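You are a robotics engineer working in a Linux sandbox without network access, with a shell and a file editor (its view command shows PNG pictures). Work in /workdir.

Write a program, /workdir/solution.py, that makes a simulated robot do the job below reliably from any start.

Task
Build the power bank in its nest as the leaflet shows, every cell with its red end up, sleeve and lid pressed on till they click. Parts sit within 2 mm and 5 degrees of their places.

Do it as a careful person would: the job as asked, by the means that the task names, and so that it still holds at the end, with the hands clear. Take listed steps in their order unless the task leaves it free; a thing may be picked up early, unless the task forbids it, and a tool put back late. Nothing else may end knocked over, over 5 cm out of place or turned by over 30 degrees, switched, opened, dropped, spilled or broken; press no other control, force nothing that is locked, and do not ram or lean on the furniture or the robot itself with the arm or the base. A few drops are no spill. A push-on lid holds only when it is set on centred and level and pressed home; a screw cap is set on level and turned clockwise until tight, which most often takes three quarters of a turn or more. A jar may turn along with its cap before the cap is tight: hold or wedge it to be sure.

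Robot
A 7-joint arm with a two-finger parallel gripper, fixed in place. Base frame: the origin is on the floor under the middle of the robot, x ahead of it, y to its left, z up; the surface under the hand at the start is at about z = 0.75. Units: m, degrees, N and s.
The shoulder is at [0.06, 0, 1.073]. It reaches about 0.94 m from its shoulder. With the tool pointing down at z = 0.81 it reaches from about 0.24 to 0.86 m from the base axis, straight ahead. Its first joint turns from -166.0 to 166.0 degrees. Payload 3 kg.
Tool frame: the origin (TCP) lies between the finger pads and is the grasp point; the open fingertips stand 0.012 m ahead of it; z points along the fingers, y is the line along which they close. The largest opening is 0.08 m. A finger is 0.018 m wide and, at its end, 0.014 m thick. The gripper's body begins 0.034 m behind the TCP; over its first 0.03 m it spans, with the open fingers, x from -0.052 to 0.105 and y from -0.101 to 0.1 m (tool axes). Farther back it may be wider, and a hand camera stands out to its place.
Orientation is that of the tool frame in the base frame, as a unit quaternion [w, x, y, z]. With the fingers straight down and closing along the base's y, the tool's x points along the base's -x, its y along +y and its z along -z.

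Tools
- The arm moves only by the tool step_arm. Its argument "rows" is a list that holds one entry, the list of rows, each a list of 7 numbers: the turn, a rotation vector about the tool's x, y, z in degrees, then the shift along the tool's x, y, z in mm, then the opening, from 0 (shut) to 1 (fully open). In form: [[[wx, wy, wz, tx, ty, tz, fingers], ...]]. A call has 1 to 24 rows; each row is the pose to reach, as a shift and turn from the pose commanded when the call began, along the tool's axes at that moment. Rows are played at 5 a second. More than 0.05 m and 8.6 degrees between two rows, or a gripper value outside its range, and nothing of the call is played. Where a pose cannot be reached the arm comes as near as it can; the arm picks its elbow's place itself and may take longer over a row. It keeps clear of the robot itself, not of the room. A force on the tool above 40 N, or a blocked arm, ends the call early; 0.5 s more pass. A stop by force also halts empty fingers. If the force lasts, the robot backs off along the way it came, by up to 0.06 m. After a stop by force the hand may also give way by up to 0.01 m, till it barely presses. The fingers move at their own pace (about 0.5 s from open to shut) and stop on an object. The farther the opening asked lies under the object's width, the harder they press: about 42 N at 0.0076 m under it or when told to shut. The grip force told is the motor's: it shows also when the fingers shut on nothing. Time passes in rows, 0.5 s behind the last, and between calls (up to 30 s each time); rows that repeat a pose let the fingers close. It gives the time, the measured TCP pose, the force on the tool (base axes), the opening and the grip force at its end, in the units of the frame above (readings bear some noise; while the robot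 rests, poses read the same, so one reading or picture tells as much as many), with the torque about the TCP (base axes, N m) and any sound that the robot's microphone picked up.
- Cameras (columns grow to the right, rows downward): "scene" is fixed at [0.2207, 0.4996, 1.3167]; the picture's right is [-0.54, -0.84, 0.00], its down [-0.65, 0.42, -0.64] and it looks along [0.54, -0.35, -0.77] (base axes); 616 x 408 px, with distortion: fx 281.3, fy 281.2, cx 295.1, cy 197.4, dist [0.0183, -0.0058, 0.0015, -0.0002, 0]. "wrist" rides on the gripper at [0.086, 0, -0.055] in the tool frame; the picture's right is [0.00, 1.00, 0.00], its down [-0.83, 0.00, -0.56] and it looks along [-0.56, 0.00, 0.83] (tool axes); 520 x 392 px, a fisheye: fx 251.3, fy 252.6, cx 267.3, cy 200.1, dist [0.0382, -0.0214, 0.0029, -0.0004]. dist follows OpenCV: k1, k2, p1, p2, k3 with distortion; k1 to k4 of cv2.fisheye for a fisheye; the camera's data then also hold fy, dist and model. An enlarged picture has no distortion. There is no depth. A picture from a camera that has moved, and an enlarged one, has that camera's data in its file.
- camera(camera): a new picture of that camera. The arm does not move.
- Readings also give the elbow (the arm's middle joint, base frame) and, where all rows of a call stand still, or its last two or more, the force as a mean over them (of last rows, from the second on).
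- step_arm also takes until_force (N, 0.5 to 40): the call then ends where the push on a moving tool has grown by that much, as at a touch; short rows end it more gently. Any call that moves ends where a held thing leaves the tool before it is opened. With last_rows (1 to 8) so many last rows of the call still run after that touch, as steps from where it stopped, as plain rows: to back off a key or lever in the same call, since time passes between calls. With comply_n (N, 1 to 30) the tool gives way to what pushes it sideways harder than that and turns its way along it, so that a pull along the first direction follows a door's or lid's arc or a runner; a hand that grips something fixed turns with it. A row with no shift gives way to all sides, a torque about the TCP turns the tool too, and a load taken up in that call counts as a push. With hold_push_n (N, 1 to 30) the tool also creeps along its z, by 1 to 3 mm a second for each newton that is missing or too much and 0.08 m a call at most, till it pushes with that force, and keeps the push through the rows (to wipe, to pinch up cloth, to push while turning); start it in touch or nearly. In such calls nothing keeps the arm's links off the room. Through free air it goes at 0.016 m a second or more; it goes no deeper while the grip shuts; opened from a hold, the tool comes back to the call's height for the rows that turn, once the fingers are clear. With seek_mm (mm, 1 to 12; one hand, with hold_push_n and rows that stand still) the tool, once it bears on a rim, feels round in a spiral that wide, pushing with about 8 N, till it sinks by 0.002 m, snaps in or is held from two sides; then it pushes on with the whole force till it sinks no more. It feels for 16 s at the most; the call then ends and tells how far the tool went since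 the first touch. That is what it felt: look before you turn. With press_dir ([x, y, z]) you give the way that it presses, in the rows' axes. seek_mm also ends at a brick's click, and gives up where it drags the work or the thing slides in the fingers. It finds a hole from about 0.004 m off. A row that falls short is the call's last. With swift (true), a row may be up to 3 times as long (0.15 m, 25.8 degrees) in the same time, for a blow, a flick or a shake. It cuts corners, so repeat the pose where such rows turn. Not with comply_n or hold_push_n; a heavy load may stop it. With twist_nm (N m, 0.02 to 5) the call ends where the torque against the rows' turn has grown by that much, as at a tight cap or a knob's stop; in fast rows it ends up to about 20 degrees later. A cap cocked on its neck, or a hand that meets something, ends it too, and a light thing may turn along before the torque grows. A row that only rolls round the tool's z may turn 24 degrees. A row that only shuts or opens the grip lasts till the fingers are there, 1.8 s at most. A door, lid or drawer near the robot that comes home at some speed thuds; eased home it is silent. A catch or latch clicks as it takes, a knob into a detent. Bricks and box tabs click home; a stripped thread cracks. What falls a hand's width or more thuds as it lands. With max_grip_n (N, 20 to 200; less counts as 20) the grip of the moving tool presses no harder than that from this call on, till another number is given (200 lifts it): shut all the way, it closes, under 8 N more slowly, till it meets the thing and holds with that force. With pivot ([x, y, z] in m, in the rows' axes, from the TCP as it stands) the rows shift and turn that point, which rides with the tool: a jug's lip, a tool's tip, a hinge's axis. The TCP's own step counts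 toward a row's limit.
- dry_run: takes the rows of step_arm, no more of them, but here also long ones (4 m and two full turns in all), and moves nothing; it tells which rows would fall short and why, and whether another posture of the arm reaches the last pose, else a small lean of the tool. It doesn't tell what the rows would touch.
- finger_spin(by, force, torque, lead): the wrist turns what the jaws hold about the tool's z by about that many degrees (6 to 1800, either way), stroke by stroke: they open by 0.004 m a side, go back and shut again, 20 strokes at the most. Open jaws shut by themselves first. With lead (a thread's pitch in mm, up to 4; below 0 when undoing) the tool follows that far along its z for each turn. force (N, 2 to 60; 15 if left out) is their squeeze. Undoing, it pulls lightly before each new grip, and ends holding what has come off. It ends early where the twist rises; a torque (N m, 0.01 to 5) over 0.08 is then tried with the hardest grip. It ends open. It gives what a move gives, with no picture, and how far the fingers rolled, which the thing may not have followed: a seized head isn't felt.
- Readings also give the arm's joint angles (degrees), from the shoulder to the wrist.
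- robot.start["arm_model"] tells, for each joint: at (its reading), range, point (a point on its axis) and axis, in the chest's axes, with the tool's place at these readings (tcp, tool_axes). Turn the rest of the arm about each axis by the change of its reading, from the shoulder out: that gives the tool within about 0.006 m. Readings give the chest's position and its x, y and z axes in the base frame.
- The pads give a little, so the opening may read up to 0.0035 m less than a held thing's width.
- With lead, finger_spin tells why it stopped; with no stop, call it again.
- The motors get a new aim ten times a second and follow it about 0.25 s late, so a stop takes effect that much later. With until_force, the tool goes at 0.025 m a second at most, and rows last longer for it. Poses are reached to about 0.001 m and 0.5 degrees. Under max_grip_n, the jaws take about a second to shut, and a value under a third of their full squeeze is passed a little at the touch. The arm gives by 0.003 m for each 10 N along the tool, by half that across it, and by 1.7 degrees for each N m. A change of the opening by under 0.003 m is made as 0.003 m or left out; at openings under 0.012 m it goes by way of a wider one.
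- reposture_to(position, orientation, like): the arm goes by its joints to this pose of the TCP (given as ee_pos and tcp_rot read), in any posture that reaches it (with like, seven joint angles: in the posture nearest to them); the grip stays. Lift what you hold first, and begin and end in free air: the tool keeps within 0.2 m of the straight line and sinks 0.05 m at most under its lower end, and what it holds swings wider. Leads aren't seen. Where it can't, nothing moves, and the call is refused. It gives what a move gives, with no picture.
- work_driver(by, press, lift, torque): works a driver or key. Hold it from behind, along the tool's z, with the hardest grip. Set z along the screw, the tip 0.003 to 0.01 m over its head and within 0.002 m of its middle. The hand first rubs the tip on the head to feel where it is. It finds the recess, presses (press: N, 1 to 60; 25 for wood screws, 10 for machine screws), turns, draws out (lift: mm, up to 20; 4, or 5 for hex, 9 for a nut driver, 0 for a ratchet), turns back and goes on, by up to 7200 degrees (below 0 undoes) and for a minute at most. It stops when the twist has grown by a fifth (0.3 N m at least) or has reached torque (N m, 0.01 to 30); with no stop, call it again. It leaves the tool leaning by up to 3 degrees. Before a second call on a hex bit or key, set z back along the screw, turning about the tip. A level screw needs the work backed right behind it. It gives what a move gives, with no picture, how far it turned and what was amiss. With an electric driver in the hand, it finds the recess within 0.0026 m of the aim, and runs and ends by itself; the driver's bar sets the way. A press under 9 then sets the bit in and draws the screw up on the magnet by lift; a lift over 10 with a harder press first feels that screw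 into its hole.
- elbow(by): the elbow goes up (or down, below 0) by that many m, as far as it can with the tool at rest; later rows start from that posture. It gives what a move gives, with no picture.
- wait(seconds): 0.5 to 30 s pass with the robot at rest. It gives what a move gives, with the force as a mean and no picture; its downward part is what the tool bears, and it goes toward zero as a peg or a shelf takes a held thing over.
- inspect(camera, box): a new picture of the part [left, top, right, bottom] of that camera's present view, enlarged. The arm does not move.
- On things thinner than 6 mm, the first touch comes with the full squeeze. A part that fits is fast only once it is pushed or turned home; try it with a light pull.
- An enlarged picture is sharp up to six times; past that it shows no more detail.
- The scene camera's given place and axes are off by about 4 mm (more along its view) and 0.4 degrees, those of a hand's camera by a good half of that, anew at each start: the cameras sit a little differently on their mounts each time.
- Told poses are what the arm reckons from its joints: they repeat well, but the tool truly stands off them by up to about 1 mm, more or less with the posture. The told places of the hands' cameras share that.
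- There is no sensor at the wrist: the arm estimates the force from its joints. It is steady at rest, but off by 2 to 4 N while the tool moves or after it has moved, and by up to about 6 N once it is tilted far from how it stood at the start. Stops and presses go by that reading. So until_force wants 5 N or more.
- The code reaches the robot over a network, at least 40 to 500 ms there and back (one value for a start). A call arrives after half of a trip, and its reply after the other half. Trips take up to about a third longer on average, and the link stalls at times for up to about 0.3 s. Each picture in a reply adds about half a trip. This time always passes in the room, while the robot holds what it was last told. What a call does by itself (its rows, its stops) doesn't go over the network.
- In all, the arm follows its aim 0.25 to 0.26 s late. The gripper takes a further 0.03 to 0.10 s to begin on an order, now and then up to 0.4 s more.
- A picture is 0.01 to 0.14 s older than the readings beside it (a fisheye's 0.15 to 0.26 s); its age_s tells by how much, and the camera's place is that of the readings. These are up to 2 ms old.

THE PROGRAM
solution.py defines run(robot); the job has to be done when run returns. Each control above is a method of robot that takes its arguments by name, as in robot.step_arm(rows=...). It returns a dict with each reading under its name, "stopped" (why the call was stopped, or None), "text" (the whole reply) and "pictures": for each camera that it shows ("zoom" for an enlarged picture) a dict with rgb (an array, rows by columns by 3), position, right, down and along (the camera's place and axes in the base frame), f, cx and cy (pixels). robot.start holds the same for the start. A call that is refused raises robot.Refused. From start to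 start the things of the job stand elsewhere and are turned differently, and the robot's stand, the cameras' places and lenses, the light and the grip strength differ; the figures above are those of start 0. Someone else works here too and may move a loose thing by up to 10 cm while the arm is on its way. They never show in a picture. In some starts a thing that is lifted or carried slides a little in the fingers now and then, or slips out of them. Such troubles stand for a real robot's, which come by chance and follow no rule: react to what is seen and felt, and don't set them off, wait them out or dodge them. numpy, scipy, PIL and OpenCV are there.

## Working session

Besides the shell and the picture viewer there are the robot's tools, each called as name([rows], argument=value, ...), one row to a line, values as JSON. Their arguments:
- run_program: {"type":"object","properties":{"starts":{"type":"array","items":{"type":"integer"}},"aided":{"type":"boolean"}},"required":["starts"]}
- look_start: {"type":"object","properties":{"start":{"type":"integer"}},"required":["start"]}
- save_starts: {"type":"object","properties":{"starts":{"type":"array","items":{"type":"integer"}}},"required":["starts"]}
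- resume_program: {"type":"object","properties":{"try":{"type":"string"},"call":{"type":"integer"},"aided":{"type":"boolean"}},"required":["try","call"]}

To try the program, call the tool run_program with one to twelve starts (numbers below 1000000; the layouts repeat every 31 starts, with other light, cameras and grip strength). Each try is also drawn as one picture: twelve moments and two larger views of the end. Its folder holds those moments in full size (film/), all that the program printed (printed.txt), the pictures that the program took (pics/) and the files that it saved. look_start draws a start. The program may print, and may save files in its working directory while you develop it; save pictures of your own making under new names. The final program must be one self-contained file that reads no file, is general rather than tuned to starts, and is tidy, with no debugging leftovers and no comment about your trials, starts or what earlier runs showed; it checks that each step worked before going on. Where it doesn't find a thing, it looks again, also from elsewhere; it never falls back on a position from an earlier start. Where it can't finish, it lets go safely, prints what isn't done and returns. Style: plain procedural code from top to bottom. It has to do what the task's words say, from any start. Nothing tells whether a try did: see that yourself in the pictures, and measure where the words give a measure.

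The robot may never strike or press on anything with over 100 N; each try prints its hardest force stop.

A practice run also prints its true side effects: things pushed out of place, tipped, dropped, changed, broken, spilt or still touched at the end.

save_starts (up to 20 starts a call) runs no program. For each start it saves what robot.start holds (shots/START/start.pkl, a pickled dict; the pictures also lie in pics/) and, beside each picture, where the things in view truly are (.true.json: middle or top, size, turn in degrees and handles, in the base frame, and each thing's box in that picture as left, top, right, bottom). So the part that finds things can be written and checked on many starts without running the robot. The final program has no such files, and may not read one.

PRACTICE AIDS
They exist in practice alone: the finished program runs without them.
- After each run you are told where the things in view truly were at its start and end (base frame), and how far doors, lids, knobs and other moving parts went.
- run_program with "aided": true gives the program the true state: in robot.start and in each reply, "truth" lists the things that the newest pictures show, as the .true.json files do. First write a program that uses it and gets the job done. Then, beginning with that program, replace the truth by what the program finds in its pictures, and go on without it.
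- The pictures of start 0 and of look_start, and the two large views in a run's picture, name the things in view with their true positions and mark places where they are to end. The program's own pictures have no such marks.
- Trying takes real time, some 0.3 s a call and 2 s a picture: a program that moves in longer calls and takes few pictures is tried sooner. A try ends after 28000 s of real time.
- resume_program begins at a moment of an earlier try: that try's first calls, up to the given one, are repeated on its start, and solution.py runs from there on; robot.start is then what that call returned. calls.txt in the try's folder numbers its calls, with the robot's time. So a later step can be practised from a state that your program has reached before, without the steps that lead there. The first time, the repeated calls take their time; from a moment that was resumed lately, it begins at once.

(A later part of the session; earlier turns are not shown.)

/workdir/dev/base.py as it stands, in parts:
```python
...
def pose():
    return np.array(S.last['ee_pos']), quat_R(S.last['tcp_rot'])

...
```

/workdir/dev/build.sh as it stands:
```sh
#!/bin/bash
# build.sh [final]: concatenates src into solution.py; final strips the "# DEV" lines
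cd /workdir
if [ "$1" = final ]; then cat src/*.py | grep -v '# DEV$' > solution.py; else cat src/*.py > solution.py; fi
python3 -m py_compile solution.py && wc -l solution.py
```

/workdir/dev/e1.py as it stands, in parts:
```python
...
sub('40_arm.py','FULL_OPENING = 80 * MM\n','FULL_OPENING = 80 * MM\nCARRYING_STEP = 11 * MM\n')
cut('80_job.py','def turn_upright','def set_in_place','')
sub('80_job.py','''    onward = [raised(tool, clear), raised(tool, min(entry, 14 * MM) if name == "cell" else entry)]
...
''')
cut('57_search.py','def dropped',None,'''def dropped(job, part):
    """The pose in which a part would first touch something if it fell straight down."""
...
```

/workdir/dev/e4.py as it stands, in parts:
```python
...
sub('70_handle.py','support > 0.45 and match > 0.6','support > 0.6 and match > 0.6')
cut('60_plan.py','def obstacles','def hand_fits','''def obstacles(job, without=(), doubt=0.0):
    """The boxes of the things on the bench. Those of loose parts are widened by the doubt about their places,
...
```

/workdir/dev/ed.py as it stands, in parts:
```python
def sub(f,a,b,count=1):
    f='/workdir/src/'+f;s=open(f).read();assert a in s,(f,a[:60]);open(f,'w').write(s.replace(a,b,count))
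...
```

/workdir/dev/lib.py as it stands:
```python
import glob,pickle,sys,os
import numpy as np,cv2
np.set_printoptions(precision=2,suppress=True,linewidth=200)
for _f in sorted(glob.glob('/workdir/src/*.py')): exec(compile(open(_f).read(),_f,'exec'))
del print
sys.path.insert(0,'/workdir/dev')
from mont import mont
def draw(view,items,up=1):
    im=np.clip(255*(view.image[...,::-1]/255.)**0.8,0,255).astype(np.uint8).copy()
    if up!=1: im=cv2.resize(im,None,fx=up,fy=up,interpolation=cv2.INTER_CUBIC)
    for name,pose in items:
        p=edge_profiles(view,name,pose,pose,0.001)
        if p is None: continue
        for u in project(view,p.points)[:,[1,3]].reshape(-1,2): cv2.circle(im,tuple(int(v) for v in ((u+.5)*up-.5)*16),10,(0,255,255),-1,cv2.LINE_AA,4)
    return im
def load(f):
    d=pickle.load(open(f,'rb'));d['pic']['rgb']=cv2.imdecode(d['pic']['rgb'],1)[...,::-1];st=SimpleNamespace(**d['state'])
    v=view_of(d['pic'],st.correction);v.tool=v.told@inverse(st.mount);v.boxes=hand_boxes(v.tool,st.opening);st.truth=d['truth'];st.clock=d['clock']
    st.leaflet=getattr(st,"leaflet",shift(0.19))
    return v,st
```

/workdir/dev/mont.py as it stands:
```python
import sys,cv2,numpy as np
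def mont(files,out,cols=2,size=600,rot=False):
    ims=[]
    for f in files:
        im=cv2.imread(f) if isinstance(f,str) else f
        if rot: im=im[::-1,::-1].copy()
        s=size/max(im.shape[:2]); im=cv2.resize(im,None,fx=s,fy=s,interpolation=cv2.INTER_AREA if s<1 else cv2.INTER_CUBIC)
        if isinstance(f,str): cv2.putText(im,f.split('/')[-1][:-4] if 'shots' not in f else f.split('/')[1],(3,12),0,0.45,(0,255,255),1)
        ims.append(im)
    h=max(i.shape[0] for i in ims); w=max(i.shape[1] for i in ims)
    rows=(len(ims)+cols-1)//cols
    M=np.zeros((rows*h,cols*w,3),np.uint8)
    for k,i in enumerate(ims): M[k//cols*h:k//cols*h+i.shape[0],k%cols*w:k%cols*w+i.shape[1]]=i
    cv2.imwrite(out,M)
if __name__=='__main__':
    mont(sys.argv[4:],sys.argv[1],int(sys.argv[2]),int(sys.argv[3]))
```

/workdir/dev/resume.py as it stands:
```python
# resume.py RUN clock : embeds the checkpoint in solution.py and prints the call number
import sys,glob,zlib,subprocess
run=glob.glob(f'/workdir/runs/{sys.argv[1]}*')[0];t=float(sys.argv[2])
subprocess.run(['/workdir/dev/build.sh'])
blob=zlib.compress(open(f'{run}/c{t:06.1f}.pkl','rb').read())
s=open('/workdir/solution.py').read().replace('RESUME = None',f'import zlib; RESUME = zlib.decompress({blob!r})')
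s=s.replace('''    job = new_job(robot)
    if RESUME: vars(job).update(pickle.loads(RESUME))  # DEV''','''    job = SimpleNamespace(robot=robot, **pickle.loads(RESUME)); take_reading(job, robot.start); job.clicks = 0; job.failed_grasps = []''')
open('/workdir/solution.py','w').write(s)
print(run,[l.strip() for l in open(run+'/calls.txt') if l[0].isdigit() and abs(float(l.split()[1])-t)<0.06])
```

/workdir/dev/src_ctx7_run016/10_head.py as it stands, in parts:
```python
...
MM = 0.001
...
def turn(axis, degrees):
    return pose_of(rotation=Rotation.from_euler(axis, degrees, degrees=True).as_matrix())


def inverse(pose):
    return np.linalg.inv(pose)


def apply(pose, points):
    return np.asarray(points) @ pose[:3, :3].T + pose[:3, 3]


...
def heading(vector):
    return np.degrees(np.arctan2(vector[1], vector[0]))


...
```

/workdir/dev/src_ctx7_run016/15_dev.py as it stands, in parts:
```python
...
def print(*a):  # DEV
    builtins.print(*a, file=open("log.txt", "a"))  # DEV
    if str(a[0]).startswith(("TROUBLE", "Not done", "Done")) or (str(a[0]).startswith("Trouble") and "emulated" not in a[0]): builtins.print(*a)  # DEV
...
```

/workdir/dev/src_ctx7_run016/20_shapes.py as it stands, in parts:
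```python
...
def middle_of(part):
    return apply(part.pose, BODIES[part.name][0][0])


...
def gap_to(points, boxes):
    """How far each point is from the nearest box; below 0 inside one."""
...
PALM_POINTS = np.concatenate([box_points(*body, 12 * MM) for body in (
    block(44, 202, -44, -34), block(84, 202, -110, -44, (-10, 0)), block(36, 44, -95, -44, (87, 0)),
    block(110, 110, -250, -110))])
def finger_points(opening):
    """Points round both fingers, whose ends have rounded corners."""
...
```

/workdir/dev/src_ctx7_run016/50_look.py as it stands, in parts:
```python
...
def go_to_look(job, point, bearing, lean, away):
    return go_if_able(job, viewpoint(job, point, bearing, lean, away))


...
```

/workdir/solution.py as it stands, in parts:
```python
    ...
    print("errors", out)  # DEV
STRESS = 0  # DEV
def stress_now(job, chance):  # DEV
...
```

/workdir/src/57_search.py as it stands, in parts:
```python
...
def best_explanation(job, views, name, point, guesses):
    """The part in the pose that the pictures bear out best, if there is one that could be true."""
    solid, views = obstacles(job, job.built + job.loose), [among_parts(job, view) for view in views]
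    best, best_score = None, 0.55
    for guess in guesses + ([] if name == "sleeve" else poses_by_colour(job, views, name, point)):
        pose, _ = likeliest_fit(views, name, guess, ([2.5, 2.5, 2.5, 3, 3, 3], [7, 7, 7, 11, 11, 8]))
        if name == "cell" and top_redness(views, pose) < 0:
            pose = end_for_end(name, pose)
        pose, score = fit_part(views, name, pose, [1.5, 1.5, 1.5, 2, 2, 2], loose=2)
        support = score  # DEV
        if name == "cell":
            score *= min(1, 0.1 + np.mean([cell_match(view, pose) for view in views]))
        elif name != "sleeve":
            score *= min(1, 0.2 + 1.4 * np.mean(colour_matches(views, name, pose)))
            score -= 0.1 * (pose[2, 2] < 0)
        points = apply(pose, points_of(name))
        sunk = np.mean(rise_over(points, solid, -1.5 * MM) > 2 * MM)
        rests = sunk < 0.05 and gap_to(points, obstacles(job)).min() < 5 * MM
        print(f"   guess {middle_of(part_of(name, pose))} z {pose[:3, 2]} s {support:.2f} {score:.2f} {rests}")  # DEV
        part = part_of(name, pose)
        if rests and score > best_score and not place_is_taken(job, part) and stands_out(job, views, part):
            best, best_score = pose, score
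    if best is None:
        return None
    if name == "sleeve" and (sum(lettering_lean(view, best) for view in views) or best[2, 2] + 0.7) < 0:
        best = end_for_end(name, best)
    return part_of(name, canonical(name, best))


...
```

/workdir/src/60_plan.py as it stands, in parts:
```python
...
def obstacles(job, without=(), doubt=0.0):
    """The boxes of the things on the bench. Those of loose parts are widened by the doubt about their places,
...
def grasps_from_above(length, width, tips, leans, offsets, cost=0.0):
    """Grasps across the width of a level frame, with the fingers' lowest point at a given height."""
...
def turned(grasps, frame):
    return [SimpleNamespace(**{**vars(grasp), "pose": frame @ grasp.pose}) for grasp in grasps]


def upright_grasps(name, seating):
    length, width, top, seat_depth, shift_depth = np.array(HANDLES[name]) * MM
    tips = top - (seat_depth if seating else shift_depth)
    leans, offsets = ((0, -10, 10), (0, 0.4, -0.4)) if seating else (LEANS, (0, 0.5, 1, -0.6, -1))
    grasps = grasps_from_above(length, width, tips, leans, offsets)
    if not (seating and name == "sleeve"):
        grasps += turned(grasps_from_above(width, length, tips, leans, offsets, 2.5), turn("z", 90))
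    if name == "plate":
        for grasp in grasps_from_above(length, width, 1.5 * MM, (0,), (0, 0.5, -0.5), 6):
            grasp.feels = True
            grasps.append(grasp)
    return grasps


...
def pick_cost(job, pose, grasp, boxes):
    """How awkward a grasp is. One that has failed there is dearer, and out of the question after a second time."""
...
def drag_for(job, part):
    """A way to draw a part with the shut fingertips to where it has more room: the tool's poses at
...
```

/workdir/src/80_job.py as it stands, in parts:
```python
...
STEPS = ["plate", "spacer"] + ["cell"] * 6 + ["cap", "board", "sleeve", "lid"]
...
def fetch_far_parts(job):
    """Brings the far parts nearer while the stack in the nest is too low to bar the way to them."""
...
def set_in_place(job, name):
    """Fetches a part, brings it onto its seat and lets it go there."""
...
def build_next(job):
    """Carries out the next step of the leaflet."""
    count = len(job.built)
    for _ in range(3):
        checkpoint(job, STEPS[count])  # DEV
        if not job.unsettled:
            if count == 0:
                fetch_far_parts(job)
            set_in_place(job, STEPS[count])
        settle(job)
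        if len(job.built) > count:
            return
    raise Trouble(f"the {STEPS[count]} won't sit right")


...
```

```bash
cd /workdir; cp -r src dev/src_ctx8_a; dev/build.sh; sed -i 's/^STRESS = 0/STRESS = 1/' solution.py; grep -n "^STRESS" solution.py
```

```text
2253 solution.py
103:STRESS = 1  # DEV
```

run_program(starts=[248,249,250,251,252,253,254,255], aided=true)

```text
start 248: the program ran to its end; ended at 2362 s after 1176 calls; force stops 0; side effects: pb cell1 on the floor; picture: runs/024_start248/film.png
truly, at the start (base frame, m): contact plate middle [0.64, 0.5, 0.762], turned -90.0 degrees; cell spacer middle [0.754, 0.505, 0.76], turned -39.0 degrees; battery cell middle [0.525, 0.545, 0.763], turned -90.0 degrees; battery cell middle [0.525, 0.511, 0.763], turned -90.0 degrees; battery cell middle [0.525, 0.477, 0.763], turned -90.0 degrees; battery cell middle [0.525, 0.443, 0.763], turned -90.0 degrees; battery cell middle [0.525, 0.409, 0.763], turned -90.0 degrees; battery cell middle [0.525, 0.375, 0.763], turned -90.0 degrees; contact cap middle [0.733, 0.162, 0.756], turned -122.0 degrees; socket board middle [0.791, 0.378, 0.758], turned 73.0 degrees; metal sleeve middle [0.61, 0.188, 0.776], turned 119.0 degrees; power bank lid middle [0.5, 0.136, 0.755], turned 1.0 degrees; power bank foot middle [0.665, 0.335, 0.762], turned -90.0 degrees
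truly, at the end (base frame, m): cell spacer middle [0.665, 0.336, 0.771], turned -90.0 degrees; battery cell middle [0.655, 0.314, 0.793], turned 59.0 degrees; battery cell middle [0.279, 0.376, 0.009], turned -31.0 degrees; battery cell middle [0.676, 0.335, 0.793], turned -13.0 degrees; battery cell middle [0.655, 0.335, 0.793], turned -152.0 degrees; battery cell middle [0.676, 0.358, 0.793], turned -147.0 degrees; battery cell middle [0.654, 0.357, 0.793], turned 31.0 degrees; contact cap middle [0.733, 0.162, 0.756], turned -122.0 degrees; socket board middle [0.791, 0.378, 0.758], turned 73.0 degrees; metal sleeve middle [0.61, 0.188, 0.776], turned 119.0 degrees; power bank lid middle [0.5, 0.136, 0.755], turned 1.0 degrees; power bank foot middle [0.665, 0.335, 0.762], turned -90.0 degrees; leaflet middle [0.956, 0.307, 0.883], turned -89.0 degrees
TROUBLE (stress) spacer [  28. -240.   32.] z [-0.1  0.1  1. ] 227.4
TROUBLE (stress) cell [-142.  101.   29.] z [-0.2 -1.   0. ] 634.9
TROUBLE (stress) cell [-66.  -6.  46.] z [-0.7  0.7  0.2] 761.8
TROUBLE (stress) cell [-123.  142.   43.] z [-1. -0. -0.] 952.1
TROUBLE (stress) cell [-32. -15.  96.] z [-0.1  0.4  0.9] 1181.0
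Trouble: no cell is to be seen.
Trouble: no cell is to be seen.
Trouble: no cell is to be seen.
Trouble: no cell is to be seen.
Trouble: no cell is to be seen.
Trouble: no cell is to be seen.
Trouble: no cell is to be seen.
Not done: cell, cap, board, sleeve, lid.

start 249: the program ran to its end; ended at 2163 s after 1176 calls; force stops 0; side effects: none; picture: runs/024_start249/film.png
truly, at the start (base frame, m): contact plate middle [0.69, 0.45, 0.762], turned -90.0 degrees; cell spacer middle [0.841, 0.19, 0.76], turned 8.0 degrees; battery cell middle [0.575, 0.495, 0.763], turned -90.0 degrees; battery cell middle [0.575, 0.461, 0.763], turned -90.0 degrees; battery cell middle [0.575, 0.427, 0.763], turned -90.0 degrees; battery cell middle [0.575, 0.393, 0.763], turned -90.0 degrees; battery cell middle [0.575, 0.359, 0.763], turned -90.0 degrees; battery cell middle [0.575, 0.325, 0.763], turned -90.0 degrees; contact cap middle [0.714, 0.123, 0.756], turned -93.0 degrees; socket board middle [0.813, 0.396, 0.758], turned 168.0 degrees; metal sleeve middle [0.599, 0.201, 0.776], turned 45.0 degrees; power bank lid middle [0.658, 0.024, 0.755], turned -83.0 degrees
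truly, at the end (base frame, m): socket board middle [0.716, 0.285, 0.836], turned 90.0 degrees; metal sleeve middle [0.715, 0.285, 0.804], turned -90.0 degrees; power bank lid middle [0.715, 0.285, 0.84], turned -90.0 degrees; power bank foot middle [0.715, 0.285, 0.762], turned -90.0 degrees; leaflet middle [1.026, 0.318, 0.883], turned -95.0 degrees
TROUBLE (stress) board [ 84. -26.  37.] z [ 0.  -0.1  1. ] 140.6
Trouble: the plate slipped out of the fingers.
TROUBLE (stress) plate [-7. 48. 36.] z [-0.  -0.1  1. ] 319.8
TROUBLE (stress) spacer [ 33. -26.  32.] z [-0. -0.  1.] 461.0
Trouble: the spacer slipped out of the fingers.
TROUBLE (stress) cell [-47. -42.  67.] z [-0.3  0.8  0.4] 996.8
TROUBLE (stress) cell [-62. -23.  37.] z [-0.3  1.   0. ] 1064.1
TROUBLE (stress) cell [-66. -15.  28.] z [-0.4  0.9  0. ] 1135.1
TROUBLE (stress) cell [11. -1. 24.] z [ 0. -0.  1.] 1268.5
TROUBLE (stress) sleeve [   5. -155.   26.] z [ 0.3 -0.1  1. ] 1851.8
Trouble: the sleeve is not where it was.
Trouble: the sleeve slipped out of the fingers.
Done: the power bank is built.

start 250: the program ran to its end; ended at 2012 s after 1159 calls; force stops 0; side effects: none; picture: runs/024_start250/film.png
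truly, at the start (base frame, m): contact plate middle [0.685, 0.351, 0.762], turned -90.0 degrees; cell spacer middle [0.794, 0.328, 0.76], turned -163.0 degrees; battery cell middle [0.575, 0.396, 0.763], turned -90.0 degrees; battery cell middle [0.575, 0.361, 0.763], turned -90.0 degrees; battery cell middle [0.575, 0.327, 0.763], turned -90.0 degrees; battery cell middle [0.575, 0.294, 0.763], turned -90.0 degrees; battery cell middle [0.575, 0.259, 0.763], turned -90.0 degrees; battery cell middle [0.575, 0.226, 0.763], turned -90.0 degrees; contact cap middle [0.819, 0.196, 0.756], turned 103.0 degrees; socket board middle [0.702, 0.057, 0.758], turned 133.0 degrees; metal sleeve middle [0.829, 0.054, 0.776], turned 47.0 degrees; power bank lid middle [0.548, 0.075, 0.755], turned 28.0 degrees; charger box middle [0.56, -0.243, 0.786], turned -87.0 degrees; charger box middle [0.622, -0.243, 0.786], turned -83.0 degrees; charger box middle [0.684, -0.243, 0.786], turned -86.0 degrees; charger box middle [0.746, -0.243, 0.786], turned -93.0 degrees
truly, at the end (base frame, m): socket board middle [0.715, 0.186, 0.836], turned 90.0 degrees; metal sleeve middle [0.715, 0.186, 0.804], turned -90.0 degrees; power bank lid middle [0.715, 0.186, 0.84], turned 90.0 degrees; power bank foot middle [0.715, 0.186, 0.762], turned -90.0 degrees; leaflet middle [1.008, 0.165, 0.883], turned -88.0 degrees
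TROUBLE (stress) cap [ 84. -47.  66.] z [ 0. -0.  1.] 141.9
TROUBLE (stress) spacer [ 7. 10. 32.] z [-0. -0.  1.] 319.0
TROUBLE (stress) cell [-171.   25.   45.] z [ 0.9  0.5 -0. ] 446.3
TROUBLE (stress) cell [ 11. -22.  15.] z [-0.  0.  1.] 583.0
TROUBLE (stress) cell [-123.  108.   28.] z [-1.  0.  0.] 811.0
TROUBLE (stress) cell [-86.  47.  44.] z [-0.9  0.5 -0. ] 877.7
TROUBLE (stress) board [ -4. -43.  96.] z [0. 0. 1.] 1426.5
TROUBLE (stress) sleeve [  90. -102.   41.] z [ 0.5 -0.9  0. ] 1737.3
Done: the power bank is built.

start 251: the program ran to its end; ended at 1709 s after 1027 calls; force stops 0; side effects: none; picture: runs/024_start251/film.png
truly, at the start (base frame, m): contact plate middle [0.636, 0.501, 0.762], turned -88.0 degrees; cell spacer middle [0.752, 0.522, 0.76], turned 95.0 degrees; battery cell middle [0.525, 0.546, 0.763], turned -90.0 degrees; battery cell middle [0.525, 0.511, 0.763], turned -90.0 degrees; battery cell middle [0.525, 0.477, 0.763], turned -90.0 degrees; battery cell middle [0.525, 0.444, 0.763], turned -90.0 degrees; battery cell middle [0.525, 0.409, 0.763], turned -90.0 degrees; battery cell middle [0.525, 0.376, 0.763], turned -90.0 degrees; contact cap middle [0.79, 0.205, 0.756], turned -1.0 degrees; socket board middle [0.619, 0.24, 0.758], turned -126.0 degrees; metal sleeve middle [0.649, 0.142, 0.776], turned 33.0 degrees; power bank lid middle [0.527, 0.157, 0.755], turned -133.0 degrees; charger box middle [0.51, -0.093, 0.786], turned -87.0 degrees; charger box middle [0.572, -0.093, 0.786], turned -83.0 degrees; power bank foot middle [0.665, 0.335, 0.762], turned -90.0 degrees
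truly, at the end (base frame, m): socket board middle [0.665, 0.336, 0.836], turned 90.0 degrees; metal sleeve middle [0.665, 0.336, 0.804], turned -90.0 degrees; power bank lid middle [0.665, 0.336, 0.84], turned -90.0 degrees; power bank foot middle [0.665, 0.336, 0.762], turned -90.0 degrees; leaflet middle [0.983, 0.302, 0.883], turned -88.0 degrees
TROUBLE (stress) board [ -29. -137.   68.] z [-0.1 -0.   1. ] 137.8
TROUBLE (stress) spacer [-58. -25.  31.] z [ 0. -0.  1.] 362.1
TROUBLE (stress) cell [-121.   73.   43.] z [-1.  0. -0.] 607.1
TROUBLE (stress) cap [ 82. -85.  28.] z [-0. -0.  1.] 1222.8
TROUBLE (stress) sleeve [ -55. -183.   55.] z [ 0.9 -0.4  0.2] 1415.8
Trouble: the sleeve is not where it was.
Done: the power bank is built.

start 252: the program ran to its end; ended at 2317 s after 1283 calls; force stops 0; side effects: none; picture: runs/024_start252/film.png
truly, at the start (base frame, m): contact plate middle [0.69, 0.35, 0.762], turned -90.0 degrees; cell spacer middle [0.85, 0.177, 0.76], turned -63.0 degrees; battery cell middle [0.575, 0.396, 0.763], turned -90.0 degrees; battery cell middle [0.575, 0.361, 0.763], turned -90.0 degrees; battery cell middle [0.575, 0.327, 0.763], turned -90.0 degrees; battery cell middle [0.575, 0.294, 0.763], turned -90.0 degrees; battery cell middle [0.575, 0.259, 0.763], turned -90.0 degrees; battery cell middle [0.575, 0.226, 0.763], turned -90.0 degrees; contact cap middle [0.832, 0.043, 0.756], turned -54.0 degrees; socket board middle [0.852, -0.058, 0.758], turned -140.0 degrees; metal sleeve middle [0.716, 0.036, 0.776], turned -139.0 degrees; power bank lid middle [0.6, 0.015, 0.755], turned 151.0 degrees
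truly, at the end (base frame, m): socket board middle [0.716, 0.186, 0.836], turned 90.0 degrees; metal sleeve middle [0.715, 0.186, 0.804], turned -90.0 degrees; power bank lid middle [0.715, 0.186, 0.84], turned -90.0 degrees; power bank foot middle [0.715, 0.186, 0.762], turned -90.0 degrees; leaflet middle [1.035, 0.203, 0.883], turned -97.0 degrees
TROUBLE (stress) cell [-58. -51.  31.] z [-0.5  0.9  0.1] 327.8
TROUBLE (stress) cell [-62. -47.  40.] z [-0.5  0.8  0.1] 435.4
TROUBLE (stress) cell [-123.   39.   23.] z [-1.  0.  0.] 511.4
Trouble: the cell slipped out of the fingers.
TROUBLE (stress) cell [-102.   16.   49.] z [-1.   0.2 -0.1] 645.8
Trouble: the cell slipped out of the fingers.
TROUBLE (stress) cap [ 17. -28.  93.] z [ 0. -0.  1.] 1434.8
TROUBLE (stress) sleeve [  34. -172.   41.] z [-0.8  0.6 -0. ] 1933.2
TROUBLE (stress) lid [ -99. -146.   39.] z [-0.  0.  1.] 2157.8
Trouble: the lid slipped out of the fingers.
Done: the power bank is built.

start 253: the program ran to its end; ended at 2334 s after 1241 calls; force stops 0; side effects: none; picture: runs/024_start253/film.png
truly, at the start (base frame, m): contact plate middle [0.74, 0.4, 0.762], turned -90.0 degrees; cell spacer middle [0.598, 0.536, 0.76], turned 14.0 degrees; battery cell middle [0.625, 0.445, 0.763], turned -90.0 degrees; battery cell middle [0.625, 0.411, 0.763], turned -90.0 degrees; battery cell middle [0.625, 0.377, 0.763], turned -90.0 degrees; battery cell middle [0.625, 0.343, 0.763], turned -90.0 degrees; battery cell middle [0.625, 0.309, 0.763], turned -90.0 degrees; battery cell middle [0.625, 0.275, 0.763], turned -90.0 degrees; contact cap middle [0.885, 0.325, 0.756], turned 99.0 degrees; socket board middle [0.593, 0.215, 0.758], turned 38.0 degrees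; metal sleeve middle [0.701, 0.024, 0.776], turned -22.0 degrees; power bank lid middle [0.884, 0.223, 0.755], turned 149.0 degrees; charger box middle [0.61, -0.193, 0.786], turned -87.0 degrees; charger box middle [0.672, -0.193, 0.786], turned -83.0 degrees; power bank foot middle [0.765, 0.235, 0.762], turned -90.0 degrees
truly, at the end (base frame, m): socket board middle [0.766, 0.235, 0.836], turned 90.0 degrees; metal sleeve middle [0.765, 0.235, 0.804], turned -90.0 degrees; power bank lid middle [0.765, 0.235, 0.84], turned -90.0 degrees; power bank foot middle [0.765, 0.235, 0.762], turned -90.0 degrees; leaflet middle [1.073, 0.246, 0.883], turned -87.0 degrees
TROUBLE (stress) cap [-70. -63.  31.] z [ 0.  -0.2  1. ] 153.2
TROUBLE (stress) lid [ 14. -57.  41.] z [-0.  0.  1.] 236.1
TROUBLE (stress) plate [-17. 106.  25.] z [ 0. -0.  1.] 346.7
TROUBLE (stress) sleeve [ -61. -183.   51.] z [ 0.6 -0.6  0.5] 540.9
TROUBLE (stress) cell [-173.   34.   41.] z [ 1.   0.2 -0. ] 808.4
TROUBLE (stress) cell [12. -1. 94.] z [0. 0. 1.] 1263.3
TROUBLE (stress) cell [-92.  93.  27.] z [-0.8  0.5  0.3] 1481.8
Trouble: the fingers met something on the way to the cell.
Trouble: the fingers met something on the way to the cell.
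TROUBLE (stress) cell [-105.   73.   27.] z [-1.   0.3  0.1] 1712.3
Done: the power bank is built.

start 254: the program ran to its end; ended at 2261 s after 1161 calls; force stops 0; side effects: pb cell5 on the floor; picture: runs/024_start254/film.png
truly, at the start (base frame, m): contact plate middle [0.59, 0.5, 0.762], turned -90.0 degrees; cell spacer middle [0.714, 0.361, 0.76], turned 76.0 degrees; battery cell middle [0.475, 0.545, 0.763], turned -90.0 degrees; battery cell middle [0.475, 0.511, 0.763], turned -90.0 degrees; battery cell middle [0.475, 0.477, 0.763], turned -90.0 degrees; battery cell middle [0.475, 0.443, 0.763], turned -90.0 degrees; battery cell middle [0.475, 0.409, 0.763], turned -90.0 degrees; battery cell middle [0.475, 0.375, 0.763], turned -90.0 degrees; contact cap middle [0.687, 0.074, 0.756], turned -164.0 degrees; socket board middle [0.511, 0.124, 0.758], turned -35.0 degrees; metal sleeve middle [0.462, 0.258, 0.776], turned -177.0 degrees; power bank lid middle [0.675, 0.175, 0.755], turned 92.0 degrees; charger box middle [0.46, -0.093, 0.786], turned -87.0 degrees; charger box middle [0.522, -0.093, 0.786], turned -83.0 degrees; charger box middle [0.584, -0.093, 0.786], turned -86.0 degrees; power bank foot middle [0.615, 0.335, 0.762], turned -90.0 degrees
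truly, at the end (base frame, m): cell spacer middle [0.615, 0.335, 0.771], turned 90.0 degrees; battery cell middle [0.475, 0.545, 0.763], turned -90.0 degrees; battery cell middle [0.475, 0.511, 0.763], turned -90.0 degrees; battery cell middle [0.626, 0.313, 0.793], turned -127.0 degrees; contact cap middle [0.687, 0.074, 0.756], turned -164.0 degrees; socket board middle [0.511, 0.124, 0.758], turned -35.0 degrees; metal sleeve middle [0.462, 0.258, 0.776], turned -177.0 degrees; power bank lid middle [0.675, 0.175, 0.755], turned 92.0 degrees; charger box middle [0.46, -0.093, 0.786], turned -87.0 degrees; charger box middle [0.522, -0.093, 0.786], turned -83.0 degrees; charger box middle [0.584, -0.093, 0.786], turned -86.0 degrees; charger box middle [0.646, -0.093, 0.786], turned -93.0 degrees; charger box middle [0.708, -0.093, 0.786], turned -96.0 degrees; counter display middle [0.59, -0.18, 0.762], turned -90.0 degrees; power bank foot middle [0.615, 0.335, 0.762], turned -90.0 degrees
TROUBLE (stress) plate [-7. 49. 34.] z [-0. -0.  1.] 141.8
TROUBLE (stress) cell [-149.   73.   45.] z [ 0. -1. -0.] 335.9
TROUBLE (stress) cell [-64.  13.  59.] z [-0.8  0.6  0.2] 775.5
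TROUBLE (stress) cell [11.  1. 61.] z [0. 0. 1.] 1259.0
Trouble: the cell is not to be seen in the nest.
Trouble: the cell is not to be seen in the nest.
Trouble: the cell is not to be seen in the nest.
Trouble: the cell is not to be seen in the nest.
Trouble: the cell is not to be seen in the nest.
Trouble: the cell is not to be seen in the nest.
Not done: cell, cell, cell, cell, cap, board, sleeve, lid.

start 255: the program ran to its end; ended at 548 s after 231 calls; force stops 0; side effects: none; picture: runs/024_start255/film.png
truly, at the start (base frame, m): contact plate middle [0.099, 0.665, 0.762], turned -45.0 degrees; cell spacer middle [0.118, 0.754, 0.76], turned 136.0 degrees; battery cell middle [-0.014, 0.615, 0.763], turned -45.0 degrees; battery cell middle [0.01, 0.591, 0.763], turned -45.0 degrees; battery cell middle [0.034, 0.567, 0.763], turned -45.0 degrees; battery cell middle [0.058, 0.543, 0.763], turned -45.0 degrees; battery cell middle [0.082, 0.519, 0.763], turned -45.0 degrees; battery cell middle [0.106, 0.495, 0.763], turned -45.0 degrees; contact cap middle [0.401, 0.517, 0.756], turned 75.0 degrees; socket board middle [0.345, 0.638, 0.758], turned -76.0 degrees; metal sleeve middle [0.223, 0.389, 0.776], turned -41.0 degrees; power bank lid middle [0.393, 0.357, 0.755], turned -122.0 degrees; charger box middle [0.47, 0.197, 0.786], turned -38.0 degrees; charger box middle [0.426, 0.153, 0.786], turned -42.0 degrees; charger box middle [0.514, 0.241, 0.786], turned -41.0 degrees; charger box middle [0.558, 0.285, 0.786], turned -48.0 degrees
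truly, at the end (base frame, m): contact plate middle [-0.092, 0.664, 0.751], turned 58.0 degrees; cell spacer middle [0.118, 0.754, 0.76], turned 136.0 degrees; battery cell middle [-0.014, 0.615, 0.763], turned -45.0 degrees; battery cell middle [0.01, 0.591, 0.763], turned -45.0 degrees; battery cell middle [0.034, 0.567, 0.763], turned -45.0 degrees; battery cell middle [0.058, 0.543, 0.763], turned -45.0 degrees; battery cell middle [0.082, 0.519, 0.763], turned -45.0 degrees; battery cell middle [0.106, 0.495, 0.763], turned -45.0 degrees; contact cap middle [0.401, 0.517, 0.756], turned 75.0 degrees; socket board middle [0.345, 0.638, 0.758], turned -76.0 degrees; metal sleeve middle [0.223, 0.389, 0.776], turned -41.0 degrees; power bank lid middle [0.393, 0.357, 0.755], turned -122.0 degrees; phone back middle [-0.11, 0.888, 0.786], turned -45.0 degrees; phone chassis middle [-0.11, 0.888, 0.782], turned -45.0 degrees; power bank foot middle [0.233, 0.566, 0.762], turned -45.0 degrees; scrap tray middle [-0.163, 1.04, 0.76], turned -45.0 degrees
TROUBLE (stress) plate [-22. 146.  28.] z [ 0. -0.  1.] 150.8
Trouble: the plate could not be taken where it lay.
Trouble: the arm can't get there: it found no way there; nothing moved.
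Trouble: the plate could not be taken where it lay.
Trouble: the plate could not be taken where it lay.
Trouble: the arm can't get there: it found no way there; nothing moved.
Trouble: the plate could not be taken where it lay.
Not done: plate, spacer, cell, cell, cell, cell, cell, cell, cap, board, sleeve, lid.
```

```bash
cd /workdir; dev/build.sh final; for s in 248 254 255; do echo "== $s"; grep -E "^move|found|Trouble|TROUBLE|=====|gone|seated" runs/024_start$s/log.txt | cut -c1-150 | tail -42; done
```

```text
2173 solution.py
== 248
  fit seated cell [0.6528, 0.3359, 0.7608] d [-1.2  0.2 -0. ] [0.6 0.9 0. ] s 0.94
===== cell 928.4
move cell False 1.4 0.0 65 [-0.123  0.142  0.013]
TROUBLE (stress) cell [-123.  142.   43.] z [-1. -0. -0.] 952.1
Trouble: the cell slipped out of the fingers (emulated).
===== trouble 955.3
found cell [0.523 0.493 0.763] [-1.    -0.005  0.007]
===== cell 995.0
move cell False 1.6 0.0 65 [-0.123  0.142  0.013]
move cell True 0.4 0 18 [0.011 0.001 0.025]
  fit seated cell [0.676, 0.3356, 0.7608] d [ 0.1 -0.1 -0. ] [0. 0. 0.] s 0.98
===== cell 1112.8
move cell False 1.4 0.0 65 [-0.123  0.176  0.013]
move cell True 0.4 0 18 [-0.011 -0.021  0.025]
TROUBLE (stress) cell [-32. -15.  96.] z [-0.1  0.4  0.9] 1181.0
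Trouble: the cell slipped out of the fingers (emulated).
===== trouble 1184.0
===== cell 1316.1
move cell False 5.1 0.0 65 [-0.123  0.21   0.013]
move cell True 0.4 0 18 [-0.011 -0.021  0.025]
  fit seated cell [0.6541, 0.3138, 0.7608] d [ 0.   0.1 -0. ] [0. 0. 0.] s 0.87
===== cell 1543.8
Trouble: no cell is to be seen.
===== trouble 1543.8
===== cell 1677.8
Trouble: no cell is to be seen.
===== trouble 1677.8
===== cell 1794.7
Trouble: no cell is to be seen.
===== trouble 1794.7
===== cell 1941.8
Trouble: no cell is to be seen.
===== trouble 1941.8
===== cell 2089.6
Trouble: no cell is to be seen.
===== trouble 2089.6
===== cell 2207.3
Trouble: no cell is to be seen.
===== trouble 2207.3
===== cell 2358.0
Trouble: no cell is to be seen.
===== trouble 2358.0
== 254
found cell [0.626 0.335 0.793] [0.008 0.004 1.   ]
gone cell
found cell [0.627 0.336 0.793] [-0.004 -0.009  1.   ]
===== cell 1449.8
  fit seated cell [0.6266, 0.3333, 0.7607] d [-0.1 -2.5  0. ] [-0.4  0.  -0. ] s 0.28
Trouble: the cell is not to be seen in the nest.
===== trouble 1451.4
found cell [0.627 0.336 0.793] [-0.001 -0.009  1.   ]
gone cell
found cell [0.626 0.335 0.793] [ 0.003 -0.003  1.   ]
===== cell 1599.1
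  fit seated cell [0.6265, 0.3353, 0.761] d [0.1 0.  0.3] [ 0.  0. -0.] s 0.42
Trouble: the cell is not to be seen in the nest.
===== trouble 1602.0
found cell [0.626 0.335 0.793] [ 0.005 -0.001  1.   ]
gone cell
found cell [0.626 0.335 0.793] [ 0.004 -0.005  1.   ]
===== cell 1765.7
  fit seated cell [0.6263, 0.3355, 0.7608] d [0. 0. 0.] [-0.  0. -0.] s 0.00
Trouble: the cell is not to be seen in the nest.
===== trouble 1768.3
found cell [0.627 0.335 0.793] [-0.008 -0.003  1.   ]
gone cell
found cell [0.627 0.336 0.793] [-0.002 -0.008  1.   ]
===== cell 1934.8
  fit seated cell [0.6268, 0.3354, 0.761] d [-0.  -0.3 -0. ] [-0.  0. -0.] s 0.24
Trouble: the cell is not to be seen in the nest.
===== trouble 1936.7
found cell [0.627 0.335 0.793] [-0.006 -0.005  1.   ]
gone cell
found cell [0.627 0.335 0.793] [-0.006  0.008  1.   ]
===== cell 2088.0
  fit seated cell [0.627, 0.3347, 0.7608] d [0. 0. 0.] [0. 0. 0.] s 0.33
Trouble: the cell is not to be seen in the nest.
===== trouble 2091.2
found cell [0.626 0.335 0.793] [ 0.004 -0.002  1.   ]
gone cell
found cell [0.627 0.335 0.793] [-0.009 -0.003  1.   ]
===== cell 2255.5
  fit seated cell [0.6271, 0.3353, 0.7606] d [0. 0. 0.] [ 0.  0. -0.] s 0.00
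Trouble: the cell is not to be seen in the nest.
===== trouble 2258.8
== 255
found sleeve [0.223 0.389 0.777] [-0.66  -0.752 -0.005]
===== plate 118.6
move plate True 0.4 0.0 47 [-0.     0.     0.021]
TROUBLE (stress) plate [-22. 146.  28.] z [ 0. -0.  1.] 150.8
Trouble: the plate slipped out of the fingers (emulated).
===== trouble 153.8
found plate [0.1   0.664 0.762] [ 0.005 -0.002 -1.   ]
===== plate 193.9
move plate False 8.4 0.0 69 [-0.16   0.3    0.002]
found plate [-0.092  0.665  0.751] [ 0. -0.  1.]
Trouble: the plate could not be taken where it lay.
===== trouble 302.1
Trouble: the arm can't get there: it found no way there; nothing moved.
===== trouble 344.2
found plate [-0.091  0.665  0.751] [-0.002  0.003  1.   ]
===== plate 383.4
Trouble: the plate could not be taken where it lay.
===== trouble 383.4
found plate [-0.091  0.665  0.751] [-0.001 -0.004  1.   ]
===== plate 436.9
Trouble: the plate could not be taken where it lay.
===== trouble 436.9
Trouble: the arm can't get there: it found no way there; nothing moved.
===== trouble 489.0
found plate [-0.091  0.665  0.751] [-0.001  0.002  1.   ]
===== plate 528.3
Trouble: the plate could not be taken where it lay.
===== trouble 528.3
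```

```bash
cd /workdir; grep -v "^press\|errors" runs/024_start255/log.txt | cut -c1-170 | sed -n '/TROUBLE/,$p' | head -75; grep -n "" runs/024_start255/moves.txt | sed -n '/ *29[0-9]\.[0-9] /,$p' | cut -c1-200 | head -30
```

```text
TROUBLE (stress) plate [-22. 146.  28.] z [ 0. -0.  1.] 150.8
Trouble: the plate slipped out of the fingers (emulated).
===== trouble 153.8
  view 14 t=163.4
  view 15 t=167.8
  view 16 t=171.6
leaflet 0.029 [0.2 0. ] 0
leads plate [([0.099, 0.664, 0.762], np.float64(0.89)), ([0.097, 0.686, 0.762], np.float64(0.36)), ([0.114, 0.646, 0.751], np.float64(0.4)), ([0.115, 0.653, 0.761], 0.5),
  view 17 t=180.0
  view 18 t=185.4
  view 19 t=193.9
   guess [0.1   0.664 0.762] z [-0.003 -0.003  1.   ] s 0.87 0.87 True
   guess [0.096 0.686 0.762] z [-0.005  0.003  1.   ] s 0.37 0.33 True
   guess [0.107 0.65  0.753] z [-0.02   0.049  0.999] s 0.39 0.33 False
   guess [0.115 0.648 0.762] z [-0.004 -0.002  1.   ] s 0.56 0.56 True
   guess [0.1   0.664 0.762] z [ 0.005 -0.001 -1.   ] s 0.98 0.88 True
   guess [0.1   0.664 0.762] z [-0.003 -0.003  1.   ] s 0.87 0.87 True
   guess [0.1   0.664 0.762] z [ 0.005 -0.002 -1.   ] s 0.98 0.88 True
   guess [0.1   0.664 0.762] z [-0.003 -0.002  1.   ] s 0.87 0.87 True
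   guess [0.1   0.664 0.762] z [-0.003 -0.003  1.   ] s 0.87 0.87 True
   guess [0.1   0.664 0.762] z [ 0.005 -0.001 -1.   ] s 0.98 0.88 True
found plate [0.1   0.664 0.762] [ 0.005 -0.002 -1.   ]
===== plate 193.9
move plate False 8.4 0.0 69 [-0.16   0.3    0.002]
  view 20 t=230.2
  fit plate [0.0994, 0.6639, 0.7625] d [-0.1  0.1 -0. ] [ 0.  0. -0.] s 0.99
   match 1.4
  fit plate [0.0994, 0.6639, 0.7625] d [-0.1  0.1 -0. ] [ 0.   0.  -0.1] s 0.99
   match 1.4
  view 21 t=254.0
  fit held plate [0.0177, -0.0, 0.0061] d [-0.2  0.2 -0.3] [-0.   0.1  0.1] s 1.00
  view 22 t=271.4
  view 23 t=275.8
  view 24 t=279.7
leaflet 0.029 [0.2 0. ] 0
leads plate [([-0.091, 0.663, 0.751], np.float64(0.88)), ([-0.097, 0.64, 0.751], np.float64(0.36)), ([-0.087, 0.649, 0.751], np.float64(0.4)), ([-0.091, 0.665, 0.751], 0.
  view 25 t=288.2
  view 26 t=293.7
  view 27 t=302.1
   guess [-0.092  0.665  0.751] z [ 0. -0.  1.] s 0.99 0.99 True
   guess [-0.099  0.642  0.75 ] z [ 0.003 -0.001  1.   ] s 0.34 0.24 True
   guess [-0.09   0.649  0.749] z [ 0.023 -0.013  1.   ] s 0.38 0.28 True
   guess [-0.091  0.665  0.751] z [-0.007 -0.01  -1.   ] s 0.98 0.88 True
   guess [-0.092  0.665  0.751] z [-0. -0.  1.] s 0.99 0.99 True
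   guess [-0.091  0.665  0.751] z [-0.007 -0.01  -1.   ] s 0.98 0.88 True
   guess [-0.092  0.665  0.751] z [-0.004 -0.013 -1.   ] s 0.98 0.88 True
   guess [-0.092  0.665  0.751] z [-0. -0.  1.] s 0.99 0.99 True
   guess [-0.092  0.665  0.751] z [ 0. -0.  1.] s 0.99 0.99 True
   guess [-0.091  0.665  0.751] z [-0.007 -0.01  -1.   ] s 0.98 0.88 True
found plate [-0.092  0.665  0.751] [ 0. -0.  1.]
Trouble: the plate could not be taken where it lay.
===== trouble 302.1
  view 28 t=317.1
  view 29 t=321.4
  view 30 t=325.3
leaflet 0.023 [0.2 0. ] 0
leads plate [([-0.092, 0.663, 0.751], np.float64(0.94)), ([-0.097, 0.64, 0.751], np.float64(0.36)), ([-0.087, 0.655, 0.751], np.float64(0.46)), ([-0.092, 0.665, 0.751], 0
  view 31 t=333.8
  view 32 t=339.4
Trouble: the arm can't get there: it found no way there; nothing moved.
===== trouble 344.2
  view 33 t=353.0
  view 34 t=357.3
  view 35 t=361.2
leaflet 0.028 [0.2 0. ] 0
leads plate [([-0.091, 0.663, 0.751], np.float64(0.91)), ([-0.097, 0.64, 0.751], np.float64(0.38)), ([-0.087, 0.649, 0.751], np.float64(0.4)), ([-0.092, 0.665, 0.751], 0.
  view 36 t=369.5
  view 37 t=374.9
  view 38 t=383.4
   guess [-0.091  0.665  0.751] z [-0.001  0.002  1.   ] s 0.98 0.98 True
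   guess [-0.099  0.642  0.749] z [ 0.013 -0.     1.   ] s 0.32 0.23 True
   guess [-0.095  0.654  0.75 ] z [-0.006 -0.017  1.   ] s 0.41 0.36 True
   guess [-0.091  0.665  0.751] z [-0.001  0.002  1.   ] s 0.98 0.98 True
   guess [-0.091  0.665  0.751] z [ 0.004 -0.002 -1.   ] s 0.98 0.88 True
   guess [-0.091  0.665  0.751] z [-0.002  0.002  1.   ] s 0.98 0.98 True
73:292.5 swing [-0.074, 0.6909, 0.8694] err [ 0.1 -0.1 -0.3] F [0.6, 0.0, -1.1] open 0.0799 q [  98   41    4   89   -3   50 -135]  
74:300.9 swing [-0.124, 0.6618, 0.8696] err [-0.3  0.2 -0.1] F [1.1, -0.3, -0.6] open 0.0799 q [118  39 -14  94  12  49  96]  
75:312.3 move [-0.1237, 0.6611, 0.9906] err [ 0.3 -0.8  0.4] F [-0.2, -0.4, -1.2] open 0.0799 q [118  29 -15  90   8  62  98]  
76:313.6 move [-0.1237, 0.6611, 0.9902] err [ 0.3 -0.8 -0. ] F [-0.3, -0.5, -1.0] open 0.0799 q [118  29 -15  90   8  62  98]  
77:315.9 swing [0.2485, 0.5401, 1.0095] err [ 0.3 -0.2 -0. ] F [0.2, 0.4, -0.8] open 0.0799 q [ 83   6 -14 123  13  47 116]  
78:320.2 swing [0.1327, 0.5138, 1.0465] err [ 0.3 -0.1  0.5] F [0.4, 2.8, -0.2] open 0.0799 q [ 83   0  -4 120   8  66  41]  
79:324.1 swing [0.1332, 0.5869, 1.0098] err [ 0.3 -0.1  0.3] F [-1.1, 0.9, 0.3] open 0.0799 q [ 85  16  -1 105  -4  68 -20]  
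80:332.5 swing [-0.0871, 0.6318, 0.8698] err [-0.   0.5  0.1] F [1.0, 1.3, 0.3] open 0.0799 q [101  32   2 105  -2  44   6]  
81:338.1 swing [-0.0643, 0.6809, 0.87] err [ 0.2 -0.4  0.3] F [0.7, -0.1, -0.4] open 0.0799 q [  98   39    3   92   -3   49 -111]  
82:344.2 swing [-0.0883, 0.6726, 0.8533] err [-0.7 -0.3  0.1] F [0.8, 2.1, -0.8] open 0.0799 q [114  42 -13  91  12  51   1]  
83:347.4 move [-0.0874, 0.6726, 0.9903] err [0.9 0.  0.1] F [-1.1, 0.9, 0.2] open 0.0799 q [113  31 -13  87   8  65   3]  
84:348.7 move [-0.0874, 0.6726, 0.9902] err [ 0.9  0.  -0. ] F [-1.0, 0.8, -0.2] open 0.0799 q [113  31 -13  87   8  65   3]  
85:351.8 swing [0.227, 0.5166, 1.0101] err [ 0.1 -0.3  0.6] F [-0.5, 1.8, 1.1] open 0.0799 q [ 72   2  -2 126  13  51  92]  
86:356.1 swing [0.1606, 0.4878, 1.0461] err [-0.4 -0.1  0.1] F [1.3, 1.7, -0.5] open 0.0799 q [ 73  -2   4 122   3  69  16]  
87:360.0 swing [0.1608, 0.6012, 1.0096] err [-0.1 -0.5  0.1] F [-0.9, 1.1, 1.4] open 0.0799 q [ 80  18   3 103  -9  67 -43]  
88:368.3 swing [-0.0736, 0.6358, 0.8696] err [-0.  -0.3 -0.1] F [0.0, 2.8, 0.1] open 0.0799 q [101  32   1 104  -1  44 -20]  
89:373.7 swing [-0.0741, 0.6908, 0.8703] err [ 0.2 -0.2  0.6] F [-0.4, 1.4, 1.0] open 0.0799 q [  98   41    4   89   -3   50 -135]  
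90:382.2 swing [-0.1238, 0.6615, 0.8695] err [ 0.1 -0.  -0.2] F [0.2, 1.5, 0.9] open 0.0799 q [117  38 -13  94  11  49  96]  
91:401.6 move [-0.1239, 0.6614, 0.9899] err [-0.1 -0.1 -0.3] F [-0.4, 1.1, -0.6] open 0.0799 q [117  29 -14  91   8  61  98]  
92:402.9 move [-0.124, 0.6613, 0.9899] err [-0.2 -0.2 -0.3] F [-0.4, 1.3, -0.2] open 0.0799 q [117  29 -14  91   8  61  98]  
93:405.5 swing [0.218, 0.4869, 1.0094] err [ 0.5  0.2 -0.1] F [-0.3, 1.1, -0.1] open 0.0799 q [ 72   0  -3 128  12  55  67]  
94:409.8 swing [0.198, 0.4758, 1.0458] err [ 0.  -0.5 -0.2] F [1.0, 1.1, -0.2] open 0.0799 q [ 73  -2   2 123  -2  69 -10]  
95:413.8 swing [0.1796, 0.627, 1.0095] err [-0.4  0.1 -0. ] F [-0.6, 0.5, 0.5] open 0.0799 q [ 78  20   4 100 -12  64 -67]  
96:421.9 swing [-0.0631, 0.647, 0.87] err [-0.  -0.3  0.3] F [1.0, 1.3, -0.5] open 0.0799 q [ 98  33   2 102  -2  45 -45]  
97:427.2 swing [-0.0866, 0.6972, 0.8697] err [0.2 0.4 0. ] F [1.4, 0.7, 0.7] open 0.0799 q [  99   42    4   86   -3   52 -159]  
98:435.7 swing [-0.1191, 0.6492, 0.8702] err [0.3 0.  0.5] F [1.1, 1.4, 0.1] open 0.0799 q [105  35   0  98   0  46  78]  
99:456.9 move [-0.1192, 0.6488, 0.9897] err [-0.1 -0.4 -0.5] F [0.5, 0.2, -2.1] open 0.0799 q [105  26   1  95  -1  59  78]  
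100:458.2 move [-0.119, 0.6489, 0.9894] err [ 0.1 -0.3 -0.8] F [0.4, 0.3, -1.9] open 0.0799 q [105  26   1  95  -1  59  78]  
101:460.4 swing [0.2485, 0.54, 1.0096] err [ 0.3 -0.3  0.1] F [0.2, 1.1, -0.1] open 0.0799 q [ 83   6 -15 123  14  47 115]  
102:464.7 swing [0.1323, 0.5138, 1.0459] err [-0.1 -0.1 -0.1] F [0.0, 1.5, 0.0] open 0.0799 q [ 84   0  -4 121   7  66  41]  
```

```bash
cd /workdir/dev; cat > t37.py <<'E'
from lib import *
job=SimpleNamespace(**pickle.load(open('/workdir/runs/024_start255/c0383.4.pkl','rb')))
part=job.last_seen['plate'] if not any(p.name=='plate' for p in job.loose) else [p for p in job.loose if p.name=='plate'][0]
print(inverse(job.bench)@part.pose, job.bench[2,3], [(p.name,apply(inverse(job.bench),middle_of(p)).round(3)) for p in job.loose if p.name in('spacer',)])
boxes=obstacles(job,[part],4*MM)
for g in upright_grasps('plate',True):
    if g.feels:
        t=part.pose@g.pose
        print(round(g.width*1e3),gap_to(apply(t,finger_points(g.opening)),boxes).min().round(4),gap_to(apply(t,PALM_POINTS),boxes).min().round(4),pick_cost(job,part.pose,g,boxes))
        d=[gap_to(apply(t,PALM_POINTS),[b]).min() for b in boxes];print('   ',np.argmin(d))
print(drag_for(job,part))
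E
python t37.py
```

```text
[[-0.974  0.228  0.001 -0.16 ]
 [-0.228 -0.974  0.003  0.3  ]
 [ 0.001  0.003  1.    -0.   ]
 [ 0.     0.     0.     1.   ]] 0.7502005876003844 [('spacer', array([0.05 , 0.216, 0.01 ]))]
47 0.0011 0.0049 inf
    5
47 0.0011 0.0049 inf
    5
47 0.001 0.0049 inf
    5
47 0.0011 0.0049 inf
    5
47 0.001 0.0049 inf
    5
47 0.0011 0.0049 inf
    5
None
```

```bash
cd /workdir/dev; cat > /tmp/e.py <<'E'
from ed import *
sub('57_search.py','''            score -= 0.1 * (pose[2, 2] < 0)''','''            score -= (0.25 if name == "plate" else 0.1) * (pose[2, 2] < 0)''')
sub('60_plan.py','''        for grasp in grasps_from_above(length, width, 1.5 * MM, (0,), (0, 0.5, -0.5), 6):
            grasp.feels = True''','''        by_the_ends = turned(grasps_from_above(width, length, 1.5 * MM, (0,), (0,), 8.5), turn("z", 90))
        for grasp in grasps_from_above(length, width, 1.5 * MM, (0,), (0, 0.5, -0.5), 6) + by_the_ends:
            grasp.feels = True''')
sub('80_job.py','''        if not job.unsettled:
            if count == 0:
                fetch_far_parts(job)
            set_in_place(job, STEPS[count])
''','''        if job.unsettled:
            go_to_look(job, middle_of(job.unsettled), heading(job.nest[:3, 3] - job.shoulder), 0, 0.2)
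        else:
            if count == 0:
                fetch_far_parts(job)
            set_in_place(job, STEPS[count])
''')
E
PYTHONPATH=. python /tmp/e.py; python t37.py | tail -6; python resume.py 024_start255 383.4;  ls ../runs/024_start254/c1*.pkl | xargs -n1 basename | tr '\n' ' '
```

```text
    5
69 0.0011 0.0149 inf
    5
69 0.0011 0.0187 8.684765429230039
    5
None
2256 solution.py
/workdir/runs/024_start255 ['165 383.4 s wait']
c1185.2.pkl c1261.6.pkl c1449.8.pkl c1451.4.pkl c1599.1.pkl c1602.0.pkl c1765.7.pkl c1768.3.pkl c1934.8.pkl c1936.7.pkl 
```

resume_program(try="024_start255", call=165, aided=true)

```text
start 255: the program ran to its end; ended at 1666 s after 743 calls; force stops 0; side effects: none; picture: runs/025_start255/film.png
truly, at the start (base frame, m): contact plate middle [0.099, 0.665, 0.762], turned -45.0 degrees; cell spacer middle [0.118, 0.754, 0.76], turned 136.0 degrees; battery cell middle [-0.014, 0.615, 0.763], turned -45.0 degrees; battery cell middle [0.01, 0.591, 0.763], turned -45.0 degrees; battery cell middle [0.034, 0.567, 0.763], turned -45.0 degrees; battery cell middle [0.058, 0.543, 0.763], turned -45.0 degrees; battery cell middle [0.082, 0.519, 0.763], turned -45.0 degrees; battery cell middle [0.106, 0.495, 0.763], turned -45.0 degrees; contact cap middle [0.401, 0.517, 0.756], turned 75.0 degrees; socket board middle [0.345, 0.638, 0.758], turned -76.0 degrees; metal sleeve middle [0.223, 0.389, 0.776], turned -41.0 degrees; power bank lid middle [0.393, 0.357, 0.755], turned -122.0 degrees; charger box middle [0.47, 0.197, 0.786], turned -38.0 degrees; charger box middle [0.426, 0.153, 0.786], turned -42.0 degrees; charger box middle [0.514, 0.241, 0.786], turned -41.0 degrees; charger box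 middle [0.558, 0.285, 0.786], turned -48.0 degrees
truly, at the end (base frame, m): socket board middle [0.234, 0.566, 0.836], turned 135.0 degrees; metal sleeve middle [0.233, 0.566, 0.804], turned -45.0 degrees; power bank lid middle [0.233, 0.566, 0.84], turned -45.0 degrees; power bank foot middle [0.233, 0.566, 0.762], turned -45.0 degrees; leaflet middle [0.432, 0.784, 0.883], turned -45.0 degrees
Done: the power bank is built.
```

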